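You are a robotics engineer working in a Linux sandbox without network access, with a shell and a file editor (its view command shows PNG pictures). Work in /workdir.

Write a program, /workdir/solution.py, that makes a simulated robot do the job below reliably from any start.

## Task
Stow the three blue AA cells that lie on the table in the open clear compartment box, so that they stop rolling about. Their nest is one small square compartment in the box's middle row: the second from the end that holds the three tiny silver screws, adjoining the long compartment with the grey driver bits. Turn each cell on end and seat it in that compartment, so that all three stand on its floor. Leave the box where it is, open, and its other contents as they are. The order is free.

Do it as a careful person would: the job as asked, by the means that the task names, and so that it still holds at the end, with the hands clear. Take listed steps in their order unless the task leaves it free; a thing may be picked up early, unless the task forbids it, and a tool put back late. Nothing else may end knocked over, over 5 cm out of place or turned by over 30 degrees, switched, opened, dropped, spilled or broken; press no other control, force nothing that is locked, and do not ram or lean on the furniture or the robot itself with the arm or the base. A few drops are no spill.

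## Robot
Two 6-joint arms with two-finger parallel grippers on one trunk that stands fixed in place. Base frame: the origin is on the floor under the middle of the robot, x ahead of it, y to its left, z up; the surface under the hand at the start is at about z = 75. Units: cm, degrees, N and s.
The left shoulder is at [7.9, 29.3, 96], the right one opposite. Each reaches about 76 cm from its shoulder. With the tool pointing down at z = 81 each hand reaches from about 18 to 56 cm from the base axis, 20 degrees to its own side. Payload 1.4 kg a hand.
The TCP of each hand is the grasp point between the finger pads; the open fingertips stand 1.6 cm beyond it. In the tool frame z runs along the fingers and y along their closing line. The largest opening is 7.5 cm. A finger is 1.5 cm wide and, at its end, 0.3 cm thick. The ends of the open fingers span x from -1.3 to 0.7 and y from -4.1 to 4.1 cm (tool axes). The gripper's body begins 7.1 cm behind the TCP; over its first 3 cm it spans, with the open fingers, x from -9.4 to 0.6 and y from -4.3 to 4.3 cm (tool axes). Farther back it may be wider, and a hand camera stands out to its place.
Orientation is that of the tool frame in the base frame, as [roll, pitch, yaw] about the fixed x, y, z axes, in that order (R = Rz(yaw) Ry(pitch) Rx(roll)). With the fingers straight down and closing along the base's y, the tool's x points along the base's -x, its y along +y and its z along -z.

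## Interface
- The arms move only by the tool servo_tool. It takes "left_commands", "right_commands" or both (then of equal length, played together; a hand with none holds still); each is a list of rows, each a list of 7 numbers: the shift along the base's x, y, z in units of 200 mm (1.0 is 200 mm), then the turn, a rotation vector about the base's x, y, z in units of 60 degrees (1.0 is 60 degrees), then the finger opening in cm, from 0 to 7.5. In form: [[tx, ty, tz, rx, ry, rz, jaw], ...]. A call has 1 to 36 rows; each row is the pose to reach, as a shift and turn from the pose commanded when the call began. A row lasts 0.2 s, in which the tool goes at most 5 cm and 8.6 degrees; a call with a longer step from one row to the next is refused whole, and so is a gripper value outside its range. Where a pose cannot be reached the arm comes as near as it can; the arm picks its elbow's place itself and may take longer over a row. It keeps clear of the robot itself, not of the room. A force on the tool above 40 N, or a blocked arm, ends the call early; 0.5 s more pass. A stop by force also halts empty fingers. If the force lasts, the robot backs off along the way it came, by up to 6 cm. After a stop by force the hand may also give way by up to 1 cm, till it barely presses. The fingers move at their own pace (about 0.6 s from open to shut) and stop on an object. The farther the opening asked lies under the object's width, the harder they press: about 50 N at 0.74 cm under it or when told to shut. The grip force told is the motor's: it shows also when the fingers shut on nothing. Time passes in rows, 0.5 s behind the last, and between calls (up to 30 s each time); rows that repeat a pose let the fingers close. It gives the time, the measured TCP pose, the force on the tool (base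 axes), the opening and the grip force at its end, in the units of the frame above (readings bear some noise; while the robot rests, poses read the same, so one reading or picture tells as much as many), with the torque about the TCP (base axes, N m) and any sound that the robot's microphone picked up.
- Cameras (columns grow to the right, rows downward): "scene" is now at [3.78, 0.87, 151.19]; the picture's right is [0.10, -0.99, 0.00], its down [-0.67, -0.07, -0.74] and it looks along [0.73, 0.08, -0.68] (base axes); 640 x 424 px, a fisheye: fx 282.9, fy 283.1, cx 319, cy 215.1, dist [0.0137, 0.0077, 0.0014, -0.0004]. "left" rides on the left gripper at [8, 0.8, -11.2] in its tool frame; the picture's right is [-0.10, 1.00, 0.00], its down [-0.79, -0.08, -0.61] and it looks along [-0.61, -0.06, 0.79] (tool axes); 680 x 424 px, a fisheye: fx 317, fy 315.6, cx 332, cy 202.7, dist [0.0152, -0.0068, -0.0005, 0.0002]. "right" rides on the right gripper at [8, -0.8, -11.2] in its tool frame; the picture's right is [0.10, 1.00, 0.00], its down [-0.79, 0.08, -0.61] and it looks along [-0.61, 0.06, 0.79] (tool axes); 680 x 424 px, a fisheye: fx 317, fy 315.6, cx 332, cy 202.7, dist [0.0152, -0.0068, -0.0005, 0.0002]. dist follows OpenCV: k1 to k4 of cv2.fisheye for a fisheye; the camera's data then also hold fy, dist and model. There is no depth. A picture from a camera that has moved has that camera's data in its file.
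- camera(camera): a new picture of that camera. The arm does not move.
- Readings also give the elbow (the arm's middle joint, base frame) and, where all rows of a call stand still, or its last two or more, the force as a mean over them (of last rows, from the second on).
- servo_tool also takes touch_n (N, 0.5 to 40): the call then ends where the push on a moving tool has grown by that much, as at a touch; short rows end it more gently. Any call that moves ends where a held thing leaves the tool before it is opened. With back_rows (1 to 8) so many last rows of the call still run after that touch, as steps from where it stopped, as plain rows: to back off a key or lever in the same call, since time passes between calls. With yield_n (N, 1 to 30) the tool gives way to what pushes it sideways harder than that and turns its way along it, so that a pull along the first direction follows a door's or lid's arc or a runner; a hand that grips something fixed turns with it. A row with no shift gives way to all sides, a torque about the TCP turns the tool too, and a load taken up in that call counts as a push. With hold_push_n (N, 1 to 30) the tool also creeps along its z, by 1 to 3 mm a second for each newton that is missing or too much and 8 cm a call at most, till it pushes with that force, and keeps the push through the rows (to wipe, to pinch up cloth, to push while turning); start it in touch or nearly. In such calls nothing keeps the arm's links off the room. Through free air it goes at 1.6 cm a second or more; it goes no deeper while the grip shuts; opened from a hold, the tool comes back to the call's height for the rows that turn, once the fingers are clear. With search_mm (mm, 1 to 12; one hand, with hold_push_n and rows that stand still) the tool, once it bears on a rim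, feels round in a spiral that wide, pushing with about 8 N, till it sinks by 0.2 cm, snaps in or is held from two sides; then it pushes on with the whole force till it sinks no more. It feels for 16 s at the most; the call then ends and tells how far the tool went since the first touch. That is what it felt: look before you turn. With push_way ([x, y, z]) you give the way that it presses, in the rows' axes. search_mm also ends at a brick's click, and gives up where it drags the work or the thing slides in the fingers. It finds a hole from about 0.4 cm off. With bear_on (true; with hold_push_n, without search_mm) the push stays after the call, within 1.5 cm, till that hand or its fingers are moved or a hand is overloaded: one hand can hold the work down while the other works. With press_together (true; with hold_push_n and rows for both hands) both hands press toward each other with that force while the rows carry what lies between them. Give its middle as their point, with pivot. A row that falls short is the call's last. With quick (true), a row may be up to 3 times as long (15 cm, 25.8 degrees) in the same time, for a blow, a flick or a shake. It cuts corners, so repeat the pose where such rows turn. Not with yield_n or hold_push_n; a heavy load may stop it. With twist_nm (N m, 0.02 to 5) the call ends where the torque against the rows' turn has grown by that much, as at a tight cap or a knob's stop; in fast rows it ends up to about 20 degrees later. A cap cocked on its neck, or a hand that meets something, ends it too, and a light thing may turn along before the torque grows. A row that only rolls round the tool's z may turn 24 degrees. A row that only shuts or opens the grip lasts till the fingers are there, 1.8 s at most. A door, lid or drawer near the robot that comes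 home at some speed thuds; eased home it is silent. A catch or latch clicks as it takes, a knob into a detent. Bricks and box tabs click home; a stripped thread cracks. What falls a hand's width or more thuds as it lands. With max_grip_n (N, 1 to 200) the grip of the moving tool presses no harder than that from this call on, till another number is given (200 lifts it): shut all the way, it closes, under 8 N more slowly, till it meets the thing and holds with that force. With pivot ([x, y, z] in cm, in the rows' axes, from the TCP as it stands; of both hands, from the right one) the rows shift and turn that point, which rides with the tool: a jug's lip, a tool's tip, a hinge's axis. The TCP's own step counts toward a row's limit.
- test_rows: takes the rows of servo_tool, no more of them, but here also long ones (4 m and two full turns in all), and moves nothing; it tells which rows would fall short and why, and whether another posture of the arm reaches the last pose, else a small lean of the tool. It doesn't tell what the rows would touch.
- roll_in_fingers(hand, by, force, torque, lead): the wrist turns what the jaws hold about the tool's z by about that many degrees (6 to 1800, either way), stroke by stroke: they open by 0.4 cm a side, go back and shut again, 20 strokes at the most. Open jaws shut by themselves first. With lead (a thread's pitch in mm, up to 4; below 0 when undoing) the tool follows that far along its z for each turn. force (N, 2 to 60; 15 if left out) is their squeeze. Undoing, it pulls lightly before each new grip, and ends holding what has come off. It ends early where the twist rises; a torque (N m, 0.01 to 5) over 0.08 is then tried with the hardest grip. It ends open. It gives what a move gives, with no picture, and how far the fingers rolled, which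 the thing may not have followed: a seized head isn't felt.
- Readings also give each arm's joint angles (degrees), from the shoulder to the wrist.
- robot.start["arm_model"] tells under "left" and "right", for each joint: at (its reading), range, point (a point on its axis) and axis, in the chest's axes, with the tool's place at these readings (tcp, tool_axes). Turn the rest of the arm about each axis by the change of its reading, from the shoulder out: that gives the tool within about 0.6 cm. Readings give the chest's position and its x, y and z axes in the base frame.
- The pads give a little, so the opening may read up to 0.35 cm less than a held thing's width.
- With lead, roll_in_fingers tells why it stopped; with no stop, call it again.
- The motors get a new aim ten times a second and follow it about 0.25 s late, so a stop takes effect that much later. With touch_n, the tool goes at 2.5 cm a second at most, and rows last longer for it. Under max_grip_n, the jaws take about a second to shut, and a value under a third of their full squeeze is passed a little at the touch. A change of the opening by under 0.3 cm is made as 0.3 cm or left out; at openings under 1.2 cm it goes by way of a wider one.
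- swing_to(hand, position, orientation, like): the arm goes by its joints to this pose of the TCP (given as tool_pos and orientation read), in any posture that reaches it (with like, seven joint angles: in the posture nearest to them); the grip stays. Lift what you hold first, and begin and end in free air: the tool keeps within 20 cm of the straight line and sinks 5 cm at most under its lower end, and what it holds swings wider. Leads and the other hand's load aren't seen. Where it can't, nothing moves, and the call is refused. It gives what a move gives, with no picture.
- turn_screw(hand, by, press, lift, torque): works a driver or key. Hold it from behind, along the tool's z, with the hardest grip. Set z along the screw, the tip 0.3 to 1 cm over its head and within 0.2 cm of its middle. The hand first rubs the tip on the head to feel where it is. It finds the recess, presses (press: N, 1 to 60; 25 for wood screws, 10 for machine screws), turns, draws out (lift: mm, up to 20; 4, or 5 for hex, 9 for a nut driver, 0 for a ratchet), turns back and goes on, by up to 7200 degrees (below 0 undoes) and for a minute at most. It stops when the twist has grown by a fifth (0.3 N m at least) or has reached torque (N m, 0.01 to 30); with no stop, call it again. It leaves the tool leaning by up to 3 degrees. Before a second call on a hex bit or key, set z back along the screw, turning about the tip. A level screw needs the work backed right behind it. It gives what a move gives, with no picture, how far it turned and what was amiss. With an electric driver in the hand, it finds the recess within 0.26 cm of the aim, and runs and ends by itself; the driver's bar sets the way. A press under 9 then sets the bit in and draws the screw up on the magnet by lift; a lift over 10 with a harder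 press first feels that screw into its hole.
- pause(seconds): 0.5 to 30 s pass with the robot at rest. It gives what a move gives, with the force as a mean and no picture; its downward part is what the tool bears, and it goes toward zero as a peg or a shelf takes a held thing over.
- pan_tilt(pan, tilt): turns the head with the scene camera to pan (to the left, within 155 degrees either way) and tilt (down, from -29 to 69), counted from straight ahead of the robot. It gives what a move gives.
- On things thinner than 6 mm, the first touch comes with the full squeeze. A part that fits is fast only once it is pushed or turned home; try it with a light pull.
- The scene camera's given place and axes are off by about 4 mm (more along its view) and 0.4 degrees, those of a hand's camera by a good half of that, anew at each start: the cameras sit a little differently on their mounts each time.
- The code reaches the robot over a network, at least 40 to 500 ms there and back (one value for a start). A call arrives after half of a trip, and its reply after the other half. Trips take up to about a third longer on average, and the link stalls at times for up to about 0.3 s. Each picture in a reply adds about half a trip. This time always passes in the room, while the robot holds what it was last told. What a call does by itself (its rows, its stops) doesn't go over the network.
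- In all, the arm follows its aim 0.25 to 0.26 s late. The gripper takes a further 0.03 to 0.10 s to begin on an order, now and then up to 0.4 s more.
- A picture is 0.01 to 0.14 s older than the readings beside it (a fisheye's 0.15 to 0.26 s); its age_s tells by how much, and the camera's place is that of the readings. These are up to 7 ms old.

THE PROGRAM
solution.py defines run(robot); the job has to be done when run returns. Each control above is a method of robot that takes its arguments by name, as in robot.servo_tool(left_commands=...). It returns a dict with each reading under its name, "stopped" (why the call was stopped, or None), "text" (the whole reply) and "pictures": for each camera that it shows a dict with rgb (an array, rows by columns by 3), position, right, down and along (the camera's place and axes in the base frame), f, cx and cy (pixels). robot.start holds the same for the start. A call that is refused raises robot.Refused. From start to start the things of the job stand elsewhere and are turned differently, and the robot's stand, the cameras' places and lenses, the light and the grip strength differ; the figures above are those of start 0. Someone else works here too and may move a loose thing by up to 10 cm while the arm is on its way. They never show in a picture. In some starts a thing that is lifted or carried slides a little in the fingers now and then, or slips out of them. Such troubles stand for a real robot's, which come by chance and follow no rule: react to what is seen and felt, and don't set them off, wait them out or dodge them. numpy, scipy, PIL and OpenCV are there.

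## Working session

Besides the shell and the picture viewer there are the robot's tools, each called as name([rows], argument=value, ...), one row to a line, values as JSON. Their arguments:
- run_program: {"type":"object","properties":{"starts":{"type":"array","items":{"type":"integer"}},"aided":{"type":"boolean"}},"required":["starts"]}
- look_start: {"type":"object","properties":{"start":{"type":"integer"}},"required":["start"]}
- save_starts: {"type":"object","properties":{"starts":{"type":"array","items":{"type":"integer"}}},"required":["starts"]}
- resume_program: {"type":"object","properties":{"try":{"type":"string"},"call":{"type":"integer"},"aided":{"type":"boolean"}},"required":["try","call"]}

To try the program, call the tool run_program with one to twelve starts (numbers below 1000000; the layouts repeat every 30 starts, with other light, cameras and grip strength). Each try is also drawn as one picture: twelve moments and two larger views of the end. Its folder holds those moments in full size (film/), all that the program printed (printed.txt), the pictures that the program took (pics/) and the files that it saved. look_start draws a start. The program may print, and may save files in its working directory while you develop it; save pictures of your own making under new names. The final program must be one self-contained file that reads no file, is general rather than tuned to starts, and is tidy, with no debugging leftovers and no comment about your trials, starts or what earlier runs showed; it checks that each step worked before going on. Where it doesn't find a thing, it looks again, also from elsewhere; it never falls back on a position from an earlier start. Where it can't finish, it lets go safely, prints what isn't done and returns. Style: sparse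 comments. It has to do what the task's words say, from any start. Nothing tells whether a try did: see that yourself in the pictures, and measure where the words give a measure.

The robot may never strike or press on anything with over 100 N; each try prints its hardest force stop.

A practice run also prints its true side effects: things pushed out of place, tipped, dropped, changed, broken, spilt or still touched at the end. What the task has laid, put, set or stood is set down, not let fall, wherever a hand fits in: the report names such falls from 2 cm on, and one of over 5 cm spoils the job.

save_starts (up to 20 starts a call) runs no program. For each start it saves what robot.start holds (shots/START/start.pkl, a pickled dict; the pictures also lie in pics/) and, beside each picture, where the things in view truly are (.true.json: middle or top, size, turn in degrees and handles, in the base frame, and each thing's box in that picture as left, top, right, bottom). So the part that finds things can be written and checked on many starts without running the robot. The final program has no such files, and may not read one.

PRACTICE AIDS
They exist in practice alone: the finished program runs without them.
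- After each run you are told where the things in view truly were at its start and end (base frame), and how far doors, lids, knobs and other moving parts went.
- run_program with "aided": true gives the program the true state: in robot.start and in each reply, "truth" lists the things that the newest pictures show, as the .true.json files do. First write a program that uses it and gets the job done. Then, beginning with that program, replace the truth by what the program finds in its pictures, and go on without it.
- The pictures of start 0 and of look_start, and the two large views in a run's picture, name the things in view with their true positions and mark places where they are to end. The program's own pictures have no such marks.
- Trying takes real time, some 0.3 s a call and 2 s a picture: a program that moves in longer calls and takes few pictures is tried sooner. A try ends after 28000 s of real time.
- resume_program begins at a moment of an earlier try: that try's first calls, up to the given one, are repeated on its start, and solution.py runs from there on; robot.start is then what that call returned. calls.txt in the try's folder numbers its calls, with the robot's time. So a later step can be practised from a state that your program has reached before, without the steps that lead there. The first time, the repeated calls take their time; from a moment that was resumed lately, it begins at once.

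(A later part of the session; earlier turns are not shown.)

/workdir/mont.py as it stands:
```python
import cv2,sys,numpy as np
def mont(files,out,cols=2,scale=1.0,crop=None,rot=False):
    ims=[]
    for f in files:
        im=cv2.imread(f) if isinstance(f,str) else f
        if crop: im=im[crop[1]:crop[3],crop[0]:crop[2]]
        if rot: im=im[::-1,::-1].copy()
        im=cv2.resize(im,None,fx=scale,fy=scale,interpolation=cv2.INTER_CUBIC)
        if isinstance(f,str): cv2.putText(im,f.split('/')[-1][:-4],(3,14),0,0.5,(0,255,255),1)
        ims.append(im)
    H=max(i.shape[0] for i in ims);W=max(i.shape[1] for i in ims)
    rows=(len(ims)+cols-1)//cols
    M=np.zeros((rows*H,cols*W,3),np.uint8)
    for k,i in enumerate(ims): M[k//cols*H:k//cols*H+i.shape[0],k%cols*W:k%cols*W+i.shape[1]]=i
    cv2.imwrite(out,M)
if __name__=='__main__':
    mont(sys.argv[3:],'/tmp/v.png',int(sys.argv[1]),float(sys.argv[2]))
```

```bash
cd /workdir && cat src/a_vision.py
```

```text
"""Stand three AA cells in one compartment of a clear box.

A lying cell is brought round if need be, taken aslant, turned on end and stood on the table.
The right hand then takes it by its top, seats it and looks whether all cells in the box stand.
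Both arms are calibrated on the box's rims.
"""
from collections import namedtuple
from contextlib import suppress
from functools import partial
from itertools import product

import cv2
import numpy as np
from scipy.optimize import least_squares
from scipy.spatial.transform import Rotation as Rot

UP = np.array([0.0, 0.0, 1.0])
TABLE = 75.0

# Cell: radius, half length, and the blue stretch along its axis (the plus end is positive).
RADIUS, HALF, BLUE = 0.71, 2.5, (-2.48, 1.4)
# Pixels by which blur narrows a blue patch.
SHRINK = 0.6

# Box frame: origin under its middle, x towards the hinge, heights as in the base frame.
RIM, DIVIDER, FLOOR = 78.9, 78.64, 75.2
BOX_HALF = np.array([9.1, 13.2])
WALLS_X, WALLS_Y = (-8.43, -0.917, 3.317, 6.776), (-13.11, -8.694, -4.347, 0, 4.347, 8.694, 13.11)
NEST, NEST_HALF = np.array([1.2, -6.52]), np.array([2.04, 2.1])


def rot(degrees):
    return Rot.from_rotvec(degrees, degrees=True).as_matrix()


def turn(R):
    return Rot.from_matrix(R).as_rotvec(degrees=True)


def unit(v):
    return v / np.linalg.norm(v, axis=-1, keepdims=True)


def heading(yaw):
    return np.array([np.cos(np.radians(yaw)), np.sin(np.radians(yaw)), 0.0])


def bearing(v):
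    return np.degrees(np.arctan2(v[1], v[0]))


def wrap(angle):
    return (angle + 180) % 360 - 180


def level(p, z):
    return np.array([p[0], p[1], z], float)


def apart(a, b):
    return np.hypot(a[0] - b[0], a[1] - b[1])


def sample(image, uv):
    return cv2.remap(image, uv[..., 0].astype(np.float32), uv[..., 1].astype(np.float32), cv2.INTER_LINEAR)


class View:
    """A fisheye picture with its camera's place p and axes R."""

    def __init__(self, picture):
        self.rgb = np.asarray(picture['rgb'], np.float32)
        self.p = np.array(picture['position'], float)
        self.R = Rot.from_matrix(np.array([picture[k] for k in ('right', 'down', 'along')]).T).as_matrix()
        self.f = np.array([picture['f'], picture['fy']])
        self.c = np.array([picture['cx'], picture['cy']])
        self.k = np.r_[np.array(picture['dist'])[::-1], 1]
        self.size = np.array(self.rgb.shape[1::-1])
        self.gray = self.rgb.mean(2)
        self.hidden = np.zeros(self.gray.shape, np.uint8)
        bright = self.gray > np.percentile(self.gray, 75)
        self.white = np.median(self.rgb[bright], axis=0)
        r, _, b = np.moveaxis(cv2.GaussianBlur(self.rgb / self.white, (0, 0), 0.6), 2, 0)
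        self.glare = cv2.dilate(((b > 1.3) & (r > 1)).astype(np.uint8), np.ones((3, 3)))
        self.blue = ((b - r) / (b + r + 0.25) * (1 - self.glare)).astype(np.float32)
        self.blue_and_dark = np.dstack([self.blue, -cv2.GaussianBlur(np.log(self.gray + 20), (0, 0), 0.7)])

    def project(self, points, p=None, R=None):
        X = (points - (self.p if p is None else p)) @ (self.R if R is None else R)
        r = np.hypot(X[..., 0], X[..., 1]) + 1e-9
        t = np.arctan2(r, X[..., 2])
        return X[..., :2] * (t * np.polyval(self.k, t * t) / r)[..., None] * self.f + self.c

    def rays(self, uv):
        m = (np.asarray(uv, float) - self.c) / self.f
        t = r = np.linalg.norm(m, axis=-1, keepdims=True) + 1e-9
        for _ in range(4):
            t = r / np.polyval(self.k, t * t)
        return np.concatenate([m * np.sin(t) / r, np.cos(t)], -1) @ self.R.T

    def ground(self, uv, z):
        d = self.rays(uv)
        return self.p + d * (z - self.p[2]) / np.minimum(d[..., 2:], -1e-3)

    def inside(self, uv):
        return ((uv > 2) & (uv < self.size - 3)).all(-1)

    def curvature(self, sigma):
        """Second derivatives of the log brightness, blanked round dark things and the hand."""
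        g = cv2.GaussianBlur(np.log(self.gray + 8), (0, 0), sigma)
        H = np.dstack([cv2.Sobel(g, -1, 2, 0, ksize=1), cv2.Sobel(g, -1, 1, 1, ksize=1) / 2,
                       cv2.Sobel(g, -1, 0, 2, ksize=1)])
        lit = (cv2.GaussianBlur(self.gray, (0, 0), 1) > 0.42 * self.white.mean()) > self.hidden
        return H * cv2.erode(lit.astype(np.uint8), np.ones((7, 7), np.uint8))[..., None] * sigma ** 2


def ridge(H, uv, normal):
    h, a, b = sample(H, uv), normal[..., 0], normal[..., 1]
    return -(h[..., 0] * a * a + h[..., 1] * a * b + h[..., 2] * b * b)


class Box:
    def __init__(self, x, y, yaw):
        self.p, self.yaw, self.R = np.array([x, y, 0.0]), yaw, rot(UP * yaw)

    def world(self, points):
        return np.asarray(points, float) @ self.R.T + self.p

    def local(self, points):
        return (np.asarray(points, float) - self.p) @ self.R

    def gap(self, points):
        """Level distance from the walls, negative inside."""
        d = np.abs(self.local(points)[..., :2]) - BOX_HALF
        return np.linalg.norm(np.maximum(d, 0), axis=-1) + np.minimum(d.max(-1), 0)

    def room(self, points, spot):
        """How far points are above the walls, or else inside the compartment that a spot is in."""
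        at, margins = self.local(points), []
        for walls, values, middle in zip((WALLS_X, WALLS_Y), at.T, self.local(spot)):
            i = np.clip(np.searchsorted(walls, middle), 1, len(walls) - 1)
            margins += [values - walls[i - 1], walls[i] - values]
        return np.maximum(np.min(margins, axis=0), at[:, 2] - np.where(self.gap(points) > -0.7, RIM, DIVIDER)) - 0.08

    def rims(self):
        """Points and directions along the top edges of walls and dividers."""
        rows = [(x, y, RIM if x < -8 else DIVIDER, 0, 1, 0) for x in WALLS_X for y in np.arange(-12.8, 13, 0.4)]
        rows += [(x, y, DIVIDER, 1, 0, 0) for y in WALLS_Y[1:-1] for x in np.arange(-8.1, 6.7, 0.4)]
        rows += [(x, y, RIM, 1, 0, 0) for y in WALLS_Y[::6] for x in np.arange(-8.1, 9, 0.4)]
        rows = np.array(rows)
        return self.world(rows[:, :3]), rows[:, 3:] @ self.R.T


def across(view, points, directions, p=None, R=None):
    uv = view.project(points, p, R)
    t = unit(view.project(points + 0.05 * directions, p, R) - uv)
    return uv, np.stack([-t[..., 1], t[..., 0]], -1)


def find_box(view):
    """Search the table for a grey rectangle with a grid, cables at its back and hardware at its front."""
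    step = 0.25
    x, y = np.meshgrid(np.arange(-14, 14.1, step), np.arange(-17, 17.1, step), indexing='ij')
    shade = 0.16 * ((x > -10.7) & (x < 8.7) & (abs(y) < 13.2))
    shade += 0.25 * ((abs(x - 6.3) < 1.1) & (y > -12.5) & (y < 7.6))
    shade += 0.13 * ((abs(x + 7.4) < 1.1) & (abs(y - 2.3) < 9.6))
    shade -= 0.12 * ((abs(x + 0.8) < 7.6) & (abs(y) < 9) & (abs((y + 2.17) % 4.347 - 2.17) < 0.2))
    axis = np.arange(-45, 45, step)
    grid = np.stack(np.meshgrid(axis, axis, DIVIDER, indexing='ij'), -1)[:, :, 0]

    def band_pass(image, valid):
        image, valid = (image * valid).astype(np.float32), valid.astype(np.float32)
        mean = cv2.GaussianBlur(image, (0, 0), 14) / (cv2.GaussianBlur(valid, (0, 0), 14) + 1e-3)
        return cv2.GaussianBlur(np.clip(image - mean, -0.25, 0.15) * valid, (0, 0), 1)

    pattern = band_pass(-shade, np.ones_like(shade))
    pattern -= pattern.mean()

    def best_at(yaw):
        frame = Box(60, 0, yaw)
        top = sample(view.gray, view.project(frame.world(grid))) / view.white.mean()
        dark = cv2.morphologyEx((top < 0.5).astype(np.uint8), cv2.MORPH_OPEN, np.ones((11, 11)))
        top = band_pass(np.log(top + 0.02), 1 - cv2.dilate(dark, np.ones((9, 9))))
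        score = cv2.matchTemplate(top, pattern, cv2.TM_CCOEFF_NORMED) * np.sqrt(
            np.clip(cv2.matchTemplate(top, pattern, cv2.TM_CCORR) / (pattern ** 2).sum(), 0, 0.7) / 0.7)
        at = np.array(np.unravel_index(score.argmax(), score.shape)) * step - [31, 28]
        return score.max(), *frame.world([*at, 0])[:2], yaw

    rough = max(best_at(yaw) for yaw in range(-42, 43, 3))[-1]
    score, *pose = max(best_at(rough + d) for d in np.arange(-2, 2.1, 0.5))
    return Box(*pose), score


def pixel_jacobian(view, points, p, R):
    uv = view.project(points, p, R)
    return np.stack([view.project(points, p + e[:3], rot(e[3:]) @ R) - uv for e in np.eye(6) * 1e-3], -1) * 1e3


def locate_camera(view, box, cov):
    """Fit the camera's pose to the box's rims, within cov of the view's own. Returns p, R, information and score."""
    points, directions = box.rims()
    uv, normal = across(view, points, directions)
    seen = np.flatnonzero(view.inside(uv))[::2]
    if len(seen) < 30:
        return view.p, view.R, None, 0.0
    fine, coarse = view.curvature(1.3), view.curvature(2.0)
    uv, normal, root = uv[seen], normal[seen], np.linalg.cholesky(cov)
    J = pixel_jacobian(view, points[seen], view.p, view.R) @ root
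    _, gain, axes = np.linalg.svd(np.einsum('pi,pij->pj', normal, J) / np.sqrt(len(seen)), full_matrices=False)

    def merit(Z):
        moved = uv + (Z @ J.reshape(-1, 6).T).reshape(len(Z), -1, 2)
        return np.clip(ridge(coarse, moved, normal), -0.01, 0.03).sum(1) - 0.02 * (Z ** 2).sum(1)

    rng = np.random.default_rng(0)
    Z = rng.normal(size=(int(np.clip(300 * gain[0], 600, 12000)), 6)) * 1.2
    value = merit(Z)
    for step, keep in ((2.5, 200), (2, 100), (1.5, 60), (1.2, 40), (1, 30), (0.7, 30)):
        Z = Z[np.argsort(-value)[:keep]]
        trial = Z[:, None] + (rng.normal(size=(keep, 30, 6)) * np.minimum(step / gain / 1.5, 0.7)) @ axes
        trial[:, 0] = Z
        values = merit(trial.reshape(-1, 6)).reshape(keep, -1)
        Z, value = trial[np.arange(keep), values.argmax(1)], values.max(1)
    seeds = []
    for z in Z[np.argsort(-value)]:
        if all(np.linalg.norm(gain * (axes @ (z - other))) > 2.5 for other in seeds):
            seeds.append(z)

    def refine(x):
        p, R, prior = view.p + x[:3], rot(x[3:]) @ view.R, 0.3 * np.linalg.inv(cov)
        for width in (5, 4, 3, 2, 2):
            uv, normal = across(view, points, directions, p, R)
            s = np.arange(-width, width + 0.01, 0.25)
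            profile = ridge(fine, uv[:, None] + s[:, None] * normal[:, None], normal[:, None])
            j = (profile * np.exp(-0.5 * (s / width) ** 2)).argmax(1)
            peak = profile[np.arange(len(j)), j]
            weight = trust = np.clip(peak / 0.03, 0, 1) * (peak > 0.006) * (np.abs(s[j]) < width)
            A = np.einsum('pi,pij->pj', normal, pixel_jacobian(view, points, p, R))
            for _ in range(4):
                N = A.T @ (A * weight[:, None])
                x = np.linalg.solve(N + prior, A.T @ (weight * s[j]) + prior @ np.r_[view.p - p, turn(view.R @ R.T)])
                weight = trust / (1 + ((s[j] - A @ x) / (0.4 * width)) ** 2) ** 2
            p, R = p + x[:3], rot(x[3:]) @ R
        uv, normal = across(view, points, directions, p, R)
        response = np.clip(ridge(fine, uv[None], normal), -0.01, 0.04) / 0.04
        return response.sum(), np.count_nonzero(response), p, R, N / 0.3 ** 2

    fits = [refine(root @ z) for z in seeds[:4]]
    p, R = max(fits, key=lambda fit: fit[0])[2:4]
    if cov[1, 1] > 0.5:
        # The grid repeats, so a loose fit may be one compartment off.
        fits += [refine(np.r_[p - view.p + side * box.R[:, 1], turn(R @ view.R.T)]) for side in (-4.347, 4.347)]
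    total, count, p, R, information = max(fits, key=lambda fit: fit[0])
    return p, R, information, total / max(count, 250)


def fingertip(view, guess):
    """Pixel of a dark fingertip that points up the picture, near the guess."""
    u, v = np.round(guess).astype(int)
    patch = cv2.resize(view.gray[v - 25:v + 45, u - 30:u + 30], None, fx=4, fy=4, interpolation=cv2.INTER_CUBIC)
    dark, light = np.percentile(patch[-60:], 25), np.median(patch[:100])
    mask = cv2.morphologyEx((patch < 0.55 * dark + 0.45 * light).astype(np.uint8), cv2.MORPH_OPEN, np.ones((5, 5)))
    labels = cv2.connectedComponents(mask)[1]
    if light < 2 * dark or not labels[-1].any():
        return np.array([np.nan, np.nan])
    rows, cols = np.nonzero(labels == np.bincount(labels[-1][labels[-1] > 0]).argmax())
    return np.array([cols[rows < rows.min() + 20].mean(), rows.min() - 0.5]) / 4 - 0.375 + [u - 30, v - 25]


class Cell:
    """Middle p, axis a towards the plus end, and how badly a hand picture fitted (None before one was taken)."""

    def __init__(self, p, a=UP, misfit=0.0):
        self.p, self.a, self.misfit = np.array(p, float), unit(np.array(a, float)), misfit
        self.evidence, self.seen_by, self.doubted = 0.0, None, False

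    @property
    def lean(self):
        return np.degrees(np.arccos(min(1, abs(self.a[2]))))

    def distance(self, points):
        """From the axis; the ends count as rounded."""
        offset = points - self.p
        return np.linalg.norm(offset - np.clip(offset @ self.a, -2.1, 2.1)[..., None] * self.a, axis=-1)


def reach_down(a):
    """How far a cell with axis a reaches below its middle."""
    return HALF * np.abs(a[..., 2]) + RADIUS * np.linalg.norm(a[..., :2], axis=-1)


def patches(mask, fewest, most):
    """Pixels (column, row) of each connected part of a mask with so many pixels."""
    count, labels, stats, _ = cv2.connectedComponentsWithStats(mask)
    return [np.argwhere(labels == i)[:, ::-1] for i in range(1, count) if fewest < stats[i, 4] < most]


def blue_specks(view):
    """Small patches of a head picture that are darker and bluer than what is round them."""
    shade = view.gray / (cv2.medianBlur(view.gray.astype(np.uint8), 25) + 1.0)
    tint = view.blue - cv2.medianBlur(np.clip(128 + 250 * view.blue, 0, 255).astype(np.uint8), 25) / 250 + 128 / 250
    mask = cv2.morphologyEx(((shade < 0.6) | (tint > 0.13)).astype(np.uint8), cv2.MORPH_CLOSE, np.ones((3, 3)))
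    return [uv for uv in patches(mask, 10, 170)
            if tint[uv[:, 1], uv[:, 0]].max() > 0.135 and shade[uv[:, 1], uv[:, 0]].min() < 0.55]


def blue_blobs(view, distance):
    """Blue patches of a hand picture that could be part of a cell at about that distance."""
    scale = view.f[0] / distance
    peak = cv2.dilate(cv2.GaussianBlur(view.blue, (0, 0), 0.07 * scale), np.ones((int(5 * scale) | 1,) * 2))
    mask = ((view.blue > 0.45 * np.minimum(peak, 0.5)) & (peak > 0.2)).astype(np.uint8)
    mask = cv2.morphologyEx(mask, cv2.MORPH_OPEN, np.ones((int(0.12 * scale) | 1,) * 2))
    mask = cv2.morphologyEx(mask, cv2.MORPH_CLOSE, np.ones((int(1.1 * scale) | 1,) * 2))
    return patches(mask, 0.5 * scale ** 2, 30 * scale ** 2)


def render(view, rays, cell, shrink=0.0):
    """Soft masks along the given rays: the cell's blue and its whole outline."""
    offset = view.p - cell.p
    pixel = np.linalg.norm(offset) / view.f[0]
    cos, side = rays @ cell.a, np.cross(rays, cell.a)
    sin = np.linalg.norm(side, axis=1) + 1e-6
    miss = np.abs(side @ offset) / sin
    closest = (offset @ cell.a - (rays @ offset) * cos) / sin ** 2
    chord = cos / sin * np.sqrt(np.maximum(RADIUS ** 2 - miss ** 2, 0))

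    def soft(*margins):
        return np.prod([0.5 + 0.5 * np.tanh(m / pixel - shrink) for m in margins], axis=0)

    return (soft(RADIUS - miss, (closest - chord - BLUE[0]) * sin, (BLUE[1] - closest + chord) * sin),
            soft(RADIUS - miss, (HALF + np.abs(chord) - np.abs(closest)) * sin))


def window(view, cells, margin):
    """Rows, columns and rays round the cells, and how blue each pixel is next to the bluest there."""
    uv = view.project(np.array([cell.p + end * cell.a for cell in cells for end in (-2, 2)]))
    reach = (RADIUS + margin) * view.f[0] / np.linalg.norm(cells[0].p - view.p)
    low = np.clip(uv.min(0) - reach, 0, view.size - 2).astype(int)
    high = np.clip(uv.max(0) + reach, low + 2, view.size).astype(int)
    uv = np.stack(np.meshgrid(np.arange(low[0], high[0]), np.arange(low[1], high[1])), -1).reshape(-1, 2)
    blue = view.blue[uv[:, 1], uv[:, 0]]
    peak = np.clip(np.percentile(blue, 97), 0.25, 0.5)
    return uv[:, 1], uv[:, 0], view.rays(uv), np.clip(blue / peak / 0.3 - 1, 0, 1)


def fit_cell(view, build, spread):
    """Fit the cell build(x) to the blue of the picture; x is expected within spread of zero."""
    first = build(np.zeros(len(spread)))
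    rows, cols, rays, seen = window(view, [first], 1.2)
    clear = 1 - view.glare[rows, cols]
    # Print and highlights leave holes within a patch's outline.
    holes = np.zeros_like(view.glare)
    for blob in blue_blobs(view, np.linalg.norm(first.p - view.p)):
        cv2.fillConvexPoly(holes, cv2.convexHull(blob.astype(np.int32)), 1)
    missing = 1 - 0.85 * holes[rows, cols]

    def mismatch(z):
        blue = render(view, rays, build(z[:-1] * spread), SHRINK + 0.3 * z[-1])[0]
        return np.where(blue > seen, missing, 1) * (blue - seen) * clear

    def residual(z):
        error = mismatch(z)
        return np.r_[error / np.sqrt(1 + (error / 0.7) ** 2), 1.5 * z]

    z = least_squares(residual, np.zeros(len(spread) + 1), method='lm', max_nfev=40 * len(spread), ftol=1e-4).x
    cell = build(z[:-1] * spread)
    cell.misfit = render(view, rays, cell, -6)[1] @ np.abs(mismatch(z)) / (render(view, rays, cell)[0] @ clear + 1)
    return cell


def shows(view, cell):
    """Whether the blue of the picture is where this cell would have it."""
    _, _, rays, seen = window(view, [cell], 1.0)
    near, around = (render(view, rays, cell, -margin)[1] @ seen for margin in (5, 20))
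    return near > max(0.08 * render(view, rays, cell)[0].sum(), 0.75 * around)


def band_evidence(view, cell):
    """Positive if the silver band shows at the cell's plus end rather than at the other; and the cell turned round."""
    other = Cell(cell.p + sum(BLUE) * cell.a, -cell.a)
    rows, cols, rays, _ = window(view, [cell, other], 1.0)
    g = np.log(view.gray + 20)
    texture = np.abs(cv2.GaussianBlur(g, (0, 0), 0.9) - cv2.GaussianBlur(g, (0, 0), 2.0))[rows, cols]
    energy = []
    for one, two in ((cell, other), (other, cell)):
        only = render(view, rays, one, -1)[1] * (1 - render(view, rays, two, -5)[1])
        energy.append((only * texture).sum() / (only.sum() + 1e-6) + 1e-3)
    return np.log(energy[0] / energy[1]), other


def outline_marks():
    """Points and outward steps round a cell's blue (18), band (4) and end (12); the camera is towards -y."""
    ring, sides = np.array([heading(a) for a in range(15, 360, 30)]), (heading(0), heading(180))
    marks = [(RADIUS * s + z * UP, s) for z in np.linspace(-2.1, 1.1, 5) for s in sides]
    marks += [(RADIUS * s + z * UP, 1.6 * np.sign(z) * UP) for z in BLUE for s in ring[7:11]]
    marks += [(RADIUS * s + z * UP, s) for z in (1.7, 2.2) for s in sides]
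    marks += [(RADIUS * s, 0.7 * s) for s in ring]
    return np.array(marks).transpose(1, 0, 2)


def likeness(views, p, a, tolerance=0.12):
    """From 0 to 1, how well the views show cells with middles p and axes a, also through the box's walls."""
    (points, outward), total = outline_marks(), 0
    centres = np.repeat(p[:, None], len(points), 1)
    centres[:, 22:] += (HALF - 0.08) * (np.sign(a[:, 2:]) * a)[:, None]
    for view in views:
        side = unit(np.cross(p - view.p, a))
        axes = np.stack([side, np.cross(a, side), a], 1)
        inner, outer = (sample(view.blue_and_dark, view.project(centres + (points + d * outward) @ axes))
                        for d in (-tolerance, tolerance))
        contrast = (inner - outer) / [0.08, 0.3]
        signed, edge = np.clip(contrast, -0.5, 1), np.minimum(np.abs(contrast * [1, 2]).max(-1), 1)
        bluest = np.minimum(np.sort(inner[:, :18, 0])[:, -3:].mean(1) / 0.18, 1)
        total += (0.3 * signed[:, :18, 0].mean(1) + 0.2 * signed[:, :14, 1].mean(1) + 0.15 * bluest
                  + 0.1 * edge[:, 18:22].mean(1) + 0.25 * edge[:, 22:].mean(1))
    return total / len(views)


def read_cell(view, blob):
    """The lying and the standing cell on the table that best explain a blue patch."""
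    spot = view.ground(blob, TABLE + RADIUS)
    middle = spot.mean(0)
    yaw = bearing(np.linalg.svd(spot[:, :2] - middle[:2], full_matrices=False)[2][0])
    lying = Cell(middle - sum(BLUE) / 2 * heading(yaw), heading(yaw))
    for _ in range(2):
        p, a = level(lying.p, middle[2]), lying.a
        lying = fit_cell(view, lambda x: Cell(p + x[:3], rot(UP * x[3]) @ a), [1, 1, 0.1, 20])
        evidence, flipped = band_evidence(view, lying)
        if evidence > 0:
            break
        flipped.misfit, lying = lying.misfit, flipped
    lying.evidence = abs(evidence)

    def standing(up):
        at = level(view.ground(blob, TABLE + HALF + up * sum(BLUE) / 2).mean(0), TABLE + HALF)
        cell = fit_cell(view, lambda x: Cell(at + x, up * UP), [1, 1, 0.05])
        return likeness([view], cell.p[None], cell.a[None])[0] + 0.02 * up, cell

    return lying, max(standing(1), standing(-1), key=lambda option: option[0])[1]


def find_in_box(views, box, found, expected):
    """The likeliest cell in the box besides those found, and its score. An expected pose needs less evidence."""
    rng = np.random.default_rng(0)
    p = box.world(rng.uniform([-8, -13, 0], [7, 13, 0], (30000, 3)))
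    a = unit(rng.normal(size=p.shape) * [1, 1, 1.5])
    p[:, 2] = FLOOR + reach_down(a) + rng.exponential(0.5, len(p))
    for tolerance, keep in zip((0.5, 0.45, 0.35, 0.3, 0.2, 0.2, 0.12, 0.12), (400, 200, 100, 60, 40, 20, 10, 1)):
        p, a = np.vstack([p] + [cell.p for cell in expected]), np.vstack([a] + [cell.a for cell in expected])
        p[:, 2] = np.maximum(p[:, 2], FLOOR - 0.1 + reach_down(a))
        as_expected = [(np.linalg.norm(p - cell.p, axis=1) < 0.8) & (a @ cell.a > 0.99) for cell in expected]
        value = likeness(views, p, a, tolerance) + 0.12 * np.any(as_expected, axis=0)
        for cell, station in product(found, range(-2, 3)):
            value[cell.distance(p + station * a) < 1.15] = 0
        best = np.argsort(-value)[:keep]
        p, a = np.r_[p[best], p[best] + sum(BLUE) * a[best]], np.r_[a[best], -a[best]]
        steps = tolerance * rng.normal(size=(2, len(p), 25, 3)) * (np.arange(25) > 0)[:, None]
        p, a = (p[:, None] + 0.6 * steps[0]).reshape(-1, 3), unit(a[:, None] + 0.35 * steps[1]).reshape(-1, 3)
    return Cell(p[0], a[0]), value.max()
```

```bash
cd /workdir && cat src/z_debug.py; cat t38.py; cat t40.py; cat build.sh
```

```text
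# ---------------- debug harness ----------------
import pickle as _pk, traceback as _tb, time as _tm
_L = {'log': [], 'txt': [], 'truth': None, 'n': 0, 't': 0, 'calls': []}
np.set_printoptions(suppress=True, precision=2, linewidth=200)
def _say(*a): _L['txt'].append('[%d %.0fs] ' % (_L['n'], _L['t']) + ' '.join(str(x) for x in a))
class _Rb:
    def __init__(s, r): s._r = r; s.start = r.start; s.Refused = r.Refused; s._tr(r.start)
    def _tr(s, rep):
        t = rep.get('truth')
        if t:
            t = t['things'] if isinstance(t, dict) else t
            _L['truth'] = [x for x in t if x['name'] in ('aa battery', 'compartment box')]
    def __getattr__(s, n):
        f = getattr(s._r, n)
        def g(**k):
            rep = f(**k); _L['n'] += 1; _L['t'] = rep.get('time_s', _L['t']); s._tr(rep)
            if n == 'camera':
                pic = dict(rep['pictures'][k['camera']]); pic['rgb'] = cv2.imencode('.png', pic['rgb'])[1]
                _L['log'].append({'n': _L['n'], 'cam': k['camera'], 'pic': pic, 'truth': _L['truth']})
            elif rep.get('stopped') or 'reach' in rep.get('text', '') or 'sound' in rep.get('text', '').lower():
                _say('REPLY', rep.get('stopped'), [l for l in rep['text'].split('\n') if 'reach' in l or 'sound' in l.lower()])
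            return rep
        return g
def _off():
    b = [t for t in _L['truth'] or [] if t['name'] == 'compartment box']
    if b: _L['off'] = np.array(b[0]['centre']) * [1, 1, 0], b[0]['yaw'] - 90
    return _L.get('off')
def _true(p):
    o = _off(); job = _L['job']
    if not o: return ''
    fr = Box(o[0][0], o[0][1], o[1]); T = [t for t in _L['truth'] if t['name'] == 'aa battery']
    if not T: return ''
    w = fr.world(job.box.local(p)); t = min(T, key=lambda t: np.linalg.norm(w - t['centre']))
    return 'err %s yaw %s tilt %s' % (w - t['centre'], t['yaw'], t['tilt'])
def _wrap(cls, name, after=None, before=None):
    f = getattr(cls, name)
    def g(s, *a, **k):
        if before: before(s, *a)
        r = f(s, *a, **k)
        if after: after(s, r, *a)
        return r
    setattr(cls, name, g)
def _desc(c): return 'loc %s yaw %.0f lean %.0f%s mis %.2f ev %.1f' % (_L['job'].box.local(c.p), bearing(-c.a), c.lean, '-' * int(c.a[2] < -0.7), c.misfit or 0, c.evidence)
def _mark(s, view): _L['log'][-1].update(p=view.p, R=view.R, tool=s.pose(view.q), box=_L['job'].box.__dict__, q=view.q)
_wrap(Arm, 'look', lambda s, r: _mark(s, r))
_wrap(Arm, 'send', lambda s, r, c: _L['calls'].append((_L['n'], s.name, len(c), s.command.copy(), s.motor.copy(), s.pose(), s.opening)))
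_wrap(Arm, 'grip', lambda s, r, o: _say('grip', o, s.opening, 'tip', _L['job'].box.local(s.pose()[0] + s.pose()[1] @ TIP)))
_wrap(Arm, 'touch_down', lambda s, r, p, R: _say('down', s.pose()[0] - p))
_wrap(Job, 'survey', lambda s, r: _say('survey', s.box.p, s.box.yaw, [s.box.local(c.p)[:2] for c in s.loose]))
_wrap(Job, 'ready', lambda s, r, arm: _L.pop('cal') and _say('cal', arm.name, np.array([f[4] for f in arm.fixes]), arm.mount_shift, len(arm.tips)), lambda s, arm: _L.update(cal=not arm.fixes))
def _obs(s, r, arm, c): _say('obs', arm.name[0], 'off %.1f' % r, _desc(c), _true(c.p)); _L['log'][-1]['cells'] = [(c.p, c.a)]
_wrap(Job, 'observe', _obs)
_wrap(Arm, 'sight', lambda s, r, *a: _L.update(sight=r))
def _fix(s, r, arm, *a):
    _say('  fix %.2f' % _L['sight'][4], r.p - _L['log'][-1]['p'], turn(r.R @ _L['log'][-1]['R'].T)); _mark(arm, r)
_wrap(Job, 'look', _fix)
_refit = refit_held
def refit_held(view, p, R, g):
    r = _refit(view, p, R, g); c = Cell(p + R @ r.p, R @ r.a, r.misfit)
    _say('held', r.p, 'd', r.p - g.p, 'tilt %.1f' % upright_tilt(r), _desc(c), _true(c.p)); _L['log'][-1]['cells'] = [(c.p, c.a)]
    return r
_find = find_in_box
def find_in_box(views, box, found, expected):
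    c, v = _find(views, box, found, expected); _L['found'].append((c, v))
    if not found:
        for e in _L['log'][-len(views):]: e['audit'] = ('a%d' % _L['n'], 0, [])
    return c, v
def _ver(s, r, *a):
    for c, v in _L['found']: _say('seated' if c in s.seated else 'NOTE stray' if c in s.strays else 'NOTE rejected', s.box.local(c.p) - [*NEST, 0], 'lean %.0f%s dir %.0f score %.2f' % (c.lean, '+' if c.a[2] > 0 else '-', bearing(c.a * c.a[2]), v), _true(c.p))
    for e in _L['log'][-3:]: e['cells'] = [(c.p, c.a) for c, v in _L['found']]
_wrap(Job, 'check_box', _ver, lambda s, *a: _L.update(found=[]))
_wrap(Job, 'plan_retrieval', lambda s, r: _say('NOTE retrieve', r[0].name, s.box.local(r[1].p), 'att', np.array(attitude(r[3])), 'tip', s.box.local(r[2] + r[3] @ TIP), r[4], 'room %.2f' % s.box.room(r[2] + finger_points(r[4]) @ r[3].T, r[2] + r[3] @ TIP).min()))
_wrap(Arm, 'touch_down', before=lambda s, p, R: _say('carry', s.name[0], _L['job'].box.local(p), 'yaw %.0f tilt %.0f' % attitude(R)))
_wrap(Job, 'plan_seat', lambda s, r: _say('plan', s.box.local(r[0])[:2] - NEST, s.box.local(r[1])[:2] - NEST, r[2:]))
_wrap(Arm, 'creep', lambda s, r, p, R: _say('creep' if r else 'NOTE creep blocked', s.pose()[0] - p, 'J3 %.0f' % s.q[2]))
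_wrap(Job, '__init__', lambda s, r, rb: _L.update(job=s))
_run, _print = run, print
def print(*a): _say('PRINT', *a); _print(*a)
def run(robot):
    t0 = _tm.process_time()
    try: _run(_Rb(robot))
    except Exception: _say(_tb.format_exc()); _print(_tb.format_exc()[-600:])
    _print('seated', len(_L['job'].seated)); _say('end cpu %.0f' % (_tm.process_time() - t0))
    open('dbg.txt', 'w').write('\n'.join(_L['txt']) + '\n'); _pk.dump({k: _L[k] for k in ('log', 'calls')}, open('log.pkl', 'wb'))
import pickle,glob,re,sys,numpy as np
exec(open('clean.py').read())
np.set_printoptions(suppress=True,precision=2,linewidth=200)
rows=[]
for d in sorted(sum([glob.glob(f'runs/{r}*') for r in sys.argv[1:]],[])):
    try: C=pickle.load(open(d+'/log.pkl','rb'))['calls']
    except OSError: continue
    for a,b in zip(C,C[1:]):
        if a[1]==b[1] and a[6]>2.5 and b[6]<1.6 and b[2]==2:
            p,R=a[5]; tip=p+R@TIP
            if tip[2]<76: rows.append((d[5:],a[0],a[1][0],round(attitude(R)[1]),tip.round(2),(a[3]-a[4]).round(1),a[4][2].round()))
print(len(rows))
for t in (0,1):
    z=np.array([r[4][2] for r in rows if (r[3]>35)==t]); print('slant' if t else 'steep',len(z),np.percentile(z,[0,10,50,90,100]))
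for r in rows:
    if r[5][1]>1.15 or r[4][2]>75.28: print(*r)
import glob,re,sys,numpy as np
rows=[]
for d in sorted(sum([glob.glob(f'runs/{r}*') for r in sys.argv[1:]],[])):
    try: T=open(d+'/dbg.txt').read().split('\n')
    except OSError: continue
    fix=None;g=None
    for l in T:
        m=re.search(r'fix ([\d.-]+) \[(.*?)\]',l)
        if m: fix=(float(m[1]),any(abs(float(x))>0 for x in m[2].split()))
        m=re.search(r'obs . .*loc \[(.*?)\]',l)
        if m: oz=float(m[1].split()[2])
        m=re.search(r'grip 0 ([\d.]+) tip \[(.*?)\]',l)
        if m: g=(float(m[1]),[float(x) for x in m[2].split()],fix,oz)
        m=re.search(r'carry (.) .*tilt (-?\d+)',l)
        if m: c=(m[1],int(m[2]))
        m=re.search(r'down \[(.*?)\]',l)
        if m and g and g[1][2]<76 and c[1]>=0: rows.append((float(m[1].split()[2]),d[5:],c,g)); g=None
for key in ('l','r'):
    for f in (0,1):
        z=[r[0]+r[3][1][2]-75 for r in rows if r[2][0]==key and r[3][2][1]==f]
        if z: print(key,'fix' if f else 'nofix',len(z),np.percentile(z,[0,10,50,90,100]).round(2))
for r in sorted(rows,key=lambda r:-r[0])[:10]: print(r)
for r in sorted(rows,key=lambda r:r[0])[:3]: print(r)
#!/bin/bash
cd /workdir; cat src/a_vision.py src/b_arm.py src/c_task.py > clean.py
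if [ "$1" = clean ]; then cp clean.py solution.py; else cat clean.py src/z_debug.py > solution.py; fi
python3 -c "import solution"
```

```bash
cd /workdir && d=runs/035_start1034/pics; ls $d | grep png | sed -n 1,400p | grep -E "^(28[0-9]|32[0-9])" | tr '\n' ' '; python3 mont.py 2 1.0 $d/283_right.png $d/285_right.png $d/287_right.png $d/293_scene.png
```

```text
283_right.png 323_right.png 325_right.png 328_right.png [ WARN:0@0.016] global loadsave.cpp:275 findDecoder imread_('runs/035_start1034/pics/285_right.png'): can't open/read file: check file path/integrity
Traceback (most recent call last):
  File "/workdir/mont.py", line 17, in <module>
    mont(sys.argv[3:],'/tmp/v.png',int(sys.argv[1]),float(sys.argv[2]))
    ~~~~^^^^^^^^^^^^^^^^^^^^^^^^^^^^^^^^^^^^^^^^^^^^^^^^^^^^^^^^^^^^^^^
  File "/workdir/mont.py", line 8, in mont
    im=cv2.resize(im,None,fx=scale,fy=scale,interpolation=cv2.INTER_CUBIC)
cv2.error: OpenCV(4.12.0) /io/opencv/modules/imgproc/src/resize.cpp:4208: error: (-215:Assertion failed) !ssize.empty() in function 'resize'
```

View /tmp/v.png

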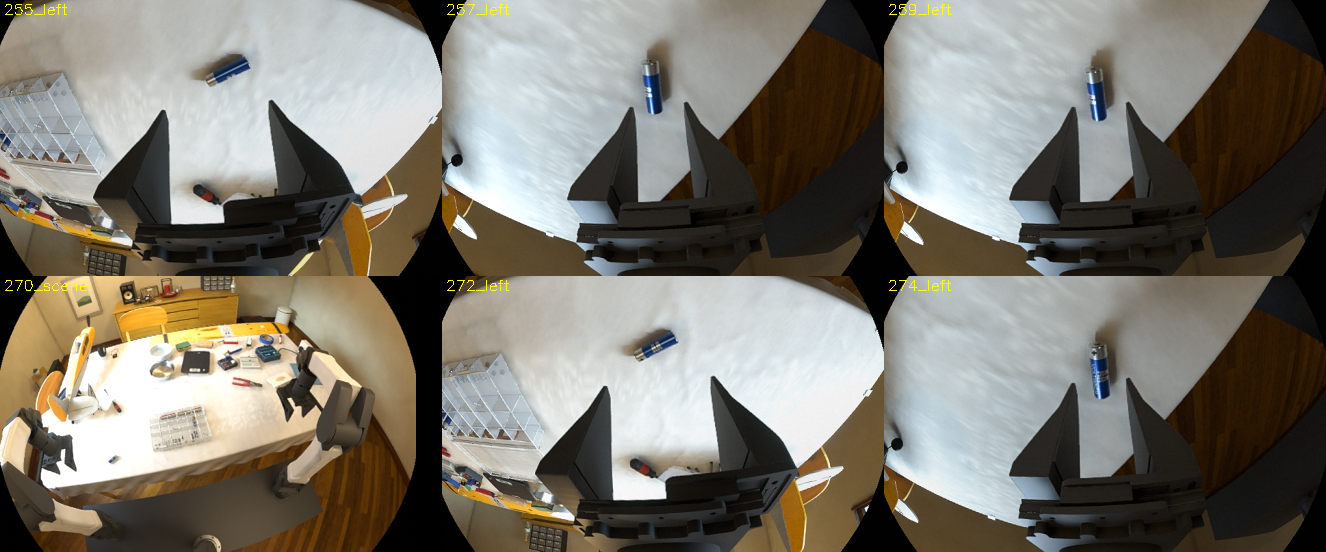

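```bash
cd /workdir && cp -r src src_v32 && cp solution.py solution_v32_clean.py && ./build.sh && d=runs/035_start1034/pics && python3 mont.py 2 1.0 $d/283_right.png $d/323_right.png $d/325_right.png $d/328_right.png
```

```text
(no output)
```

View /tmp/v.png

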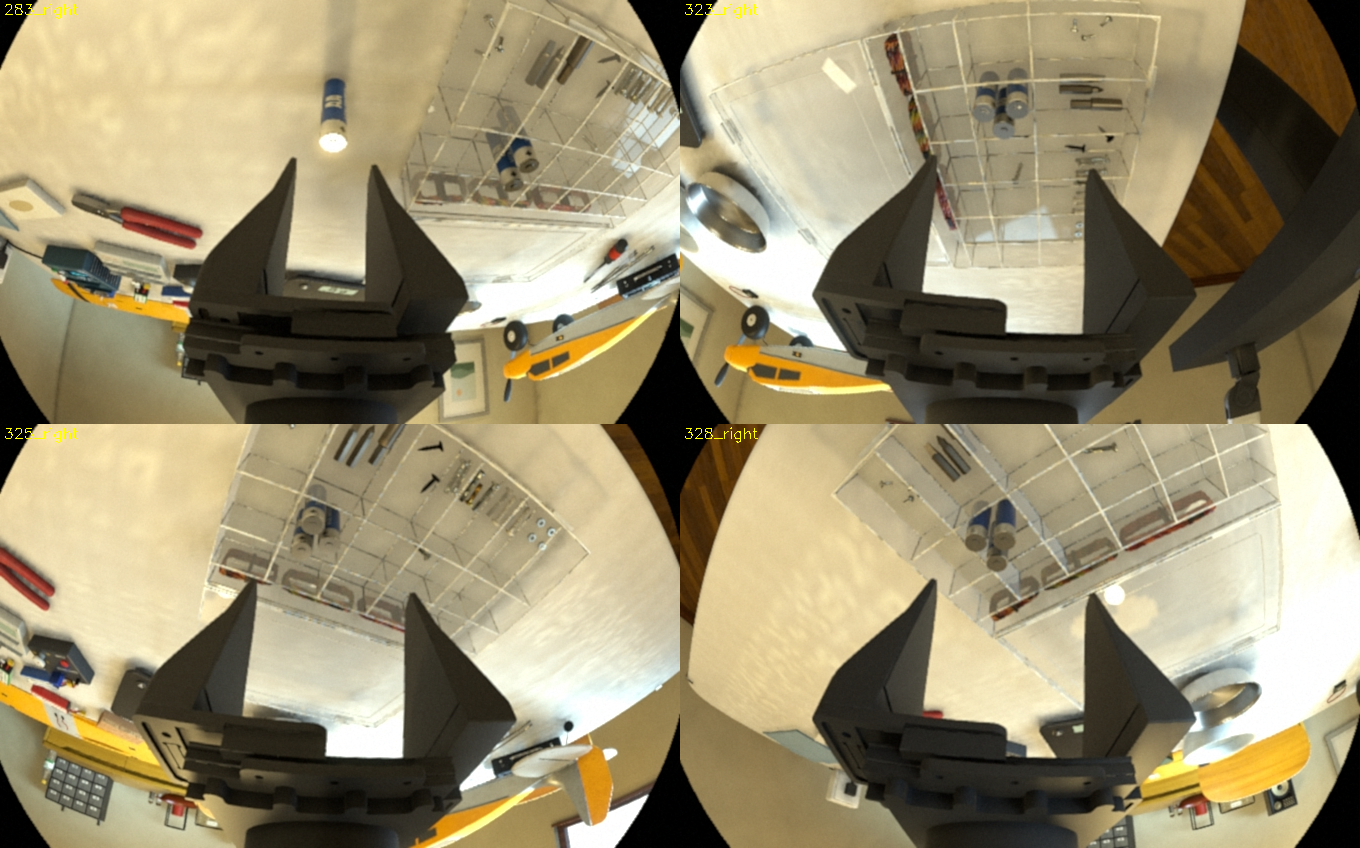

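run_program(starts=[1034,1037], aided=true)

```text
start 1034: the program ran to its end; ended at 508 s after 285 calls; force stops 0; side effects: none; picture: runs/036_start1034/film.png
truly, at the start (base frame, cm): aa battery middle [39.7, 24.5, 75.7], turned 103.0 degrees; spare compartment top [47.9, -16.6, 75.2], turned 90.0 degrees; aa battery middle [44.5, -37.0, 75.7], turned 135.0 degrees; aa battery middle [34.1, 23.0, 75.7], turned 23.0 degrees; bit holder middle [40.9, -15.1, 75.6], turned 88.0 degrees; flat driver bit middle [42.1, -17.4, 75.5], turned -90.0 degrees; cross driver bit middle [42.1, -16.4, 75.5], turned -92.0 degrees; black screw middle [42.4, -10.7, 75.5], turned 83.0 degrees; steel bolt middle [40.8, -9.3, 75.4], turned 96.0 degrees; steel bolt middle [40.5, -8.9, 75.4], turned -83.0 degrees; steel bolt middle [40.7, -7.8, 75.4], turned 94.0 degrees; brass bolt middle [41.1, -7.2, 75.4], turned -88.0 degrees; steel bolt middle [40.8, -6.3, 75.4], turned 89.0 degrees; compartment box middle [46.8, -10.0, 76.9], turned 90.0 degrees; nylon wing screw middle [40.5, -4.9, 75.5], turned 90.0 degrees; nylon wing screw middle [40.7, -4.0, 75.5], turned -90.0 degrees
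truly, at the end (base frame, cm): aa battery middle [48.4, -15.9, 77.7], turned 164.0 degrees; spare compartment top [48.0, -16.6, 75.2], turned 90.0 degrees; aa battery middle [46.8, -17.5, 77.7], turned 164.0 degrees; aa battery middle [48.9, -17.5, 77.7], turned 164.0 degrees; flat driver bit middle [42.1, -17.4, 75.5], turned -90.0 degrees; rudder middle [63.4, 50.7, 90.6], turned to 0.0 degrees (shut 0.0, open 25.0); cross driver bit middle [42.1, -16.4, 75.5], turned -92.0 degrees; bit holder middle [40.9, -15.1, 75.6], turned 88.0 degrees; elevator middle [64.1, 50.9, 84.2], turned to -0.0 degrees (shut 0.0, open 25.0); servo lead hank middle [54.6, -20.2, 76.7], turned 90.0 degrees; steel bolt middle [40.8, -9.3, 75.4], turned 96.0 degrees; steel bolt middle [40.7, -7.8, 75.4], turned 94.0 degrees; compartment box middle [46.8, -10.0, 76.9], turned 90.0 degrees; tail wheel middle [65.8, 50.6, 76.3], turned to -0.0 degrees (shut 0.0, open 360.0); pliers middle [65.8, -51.7, 75.8], turned -118.0 degrees; servo lead hank middle [54.6, -13.9, 76.4], turned 90.0 degrees
truly, parts that move: rudder turns from 0 (shut) to 25 (open) degrees: 0 at the start, 0 to 0 on the way, 0 at the end; elevator turns from 0 (shut) to 25 (open) degrees: -0 at the start, -0 to -0 on the way, -0 at the end; compartment box lid turns from 0 (shut) to 181 (open) degrees: 181 at the start, 181 to 181 on the way, 181 at the end; left box catch turns from 0 (shut) to 80 (open) degrees: 80 at the start, 80 to 80 on the way, 80 at the end; tail wheel turns from 0 (shut) to 360 (open) degrees: -0 at the start, -0 to -0 on the way, -0 at the end
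seated 3

start 1037: the program ran to its end; ended at 554 s after 287 calls; force stops 0; side effects: none; picture: runs/036_start1037/film.png
truly, at the start (base frame, cm): aa battery middle [43.0, 29.0, 75.7], turned -171.0 degrees; spare compartment top [42.9, -11.6, 75.2], turned 90.0 degrees; aa battery middle [52.0, -21.8, 75.7], turned -29.0 degrees; aa battery middle [34.9, 26.4, 75.7], turned -179.0 degrees; black screw middle [35.0, -7.2, 75.5], turned 44.0 degrees; bit holder middle [35.9, -10.1, 75.6], turned 88.0 degrees; steel bolt middle [35.8, -4.3, 75.4], turned 96.0 degrees; steel bolt middle [35.5, -3.9, 75.4], turned -83.0 degrees; steel bolt middle [35.7, -2.8, 75.4], turned 94.0 degrees; black screw middle [37.4, -5.7, 75.5], turned 83.0 degrees; steel bolt middle [35.8, -1.3, 75.4], turned 89.0 degrees; brass bolt middle [36.1, -2.2, 75.4], turned -88.0 degrees; nylon wing screw middle [35.5, 0.1, 75.5], turned 90.0 degrees; cross driver bit middle [37.1, -11.4, 75.5], turned -92.0 degrees; flat driver bit middle [37.1, -12.4, 75.5], turned -90.0 degrees; nylon wing screw middle [35.7, 1.0, 75.5], turned -90.0 degrees
truly, at the end (base frame, cm): aa battery middle [42.9, -10.9, 77.7], turned -139.0 degrees; spare compartment top [43.0, -11.6, 75.2], turned 90.0 degrees; aa battery middle [42.1, -12.6, 77.7], turned 164.0 degrees; aa battery middle [44.0, -12.6, 77.7], turned 164.0 degrees; rudder middle [58.4, 55.7, 90.6], turned to 0.0 degrees (shut 0.0, open 25.0); elevator middle [59.1, 55.9, 84.2], turned to -0.0 degrees (shut 0.0, open 25.0); flat driver bit middle [37.1, -12.4, 75.5], turned -90.0 degrees; pliers middle [60.8, -46.7, 75.8], turned -118.0 degrees; cross driver bit middle [37.1, -11.4, 75.5], turned -92.0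 degrees; bit holder middle [35.9, -10.1, 75.6], turned 88.0 degrees; servo lead hank middle [49.6, -15.1, 76.7], turned 90.0 degrees; tail wheel middle [60.8, 55.6, 76.3], turned to -0.0 degrees (shut 0.0, open 360.0)
truly, parts that move: rudder turns from 0 (shut) to 25 (open) degrees: 0 at the start, 0 to 0 on the way, 0 at the end; elevator turns from 0 (shut) to 25 (open) degrees: -0 at the start, -0 to -0 on the way, -0 at the end; tail wheel turns from 0 (shut) to 360 (open) degrees: -0 at the start, -0 to -0 on the way, -0 at the end; compartment box lid turns from 0 (shut) to 181 (open) degrees: 181 at the start, 181 to 181 on the way, 181 at the end; left box catch turns from 0 (shut) to 80 (open) degrees: 80 at the start, 80 to 80 on the way, 80 at the end
seated 3
```

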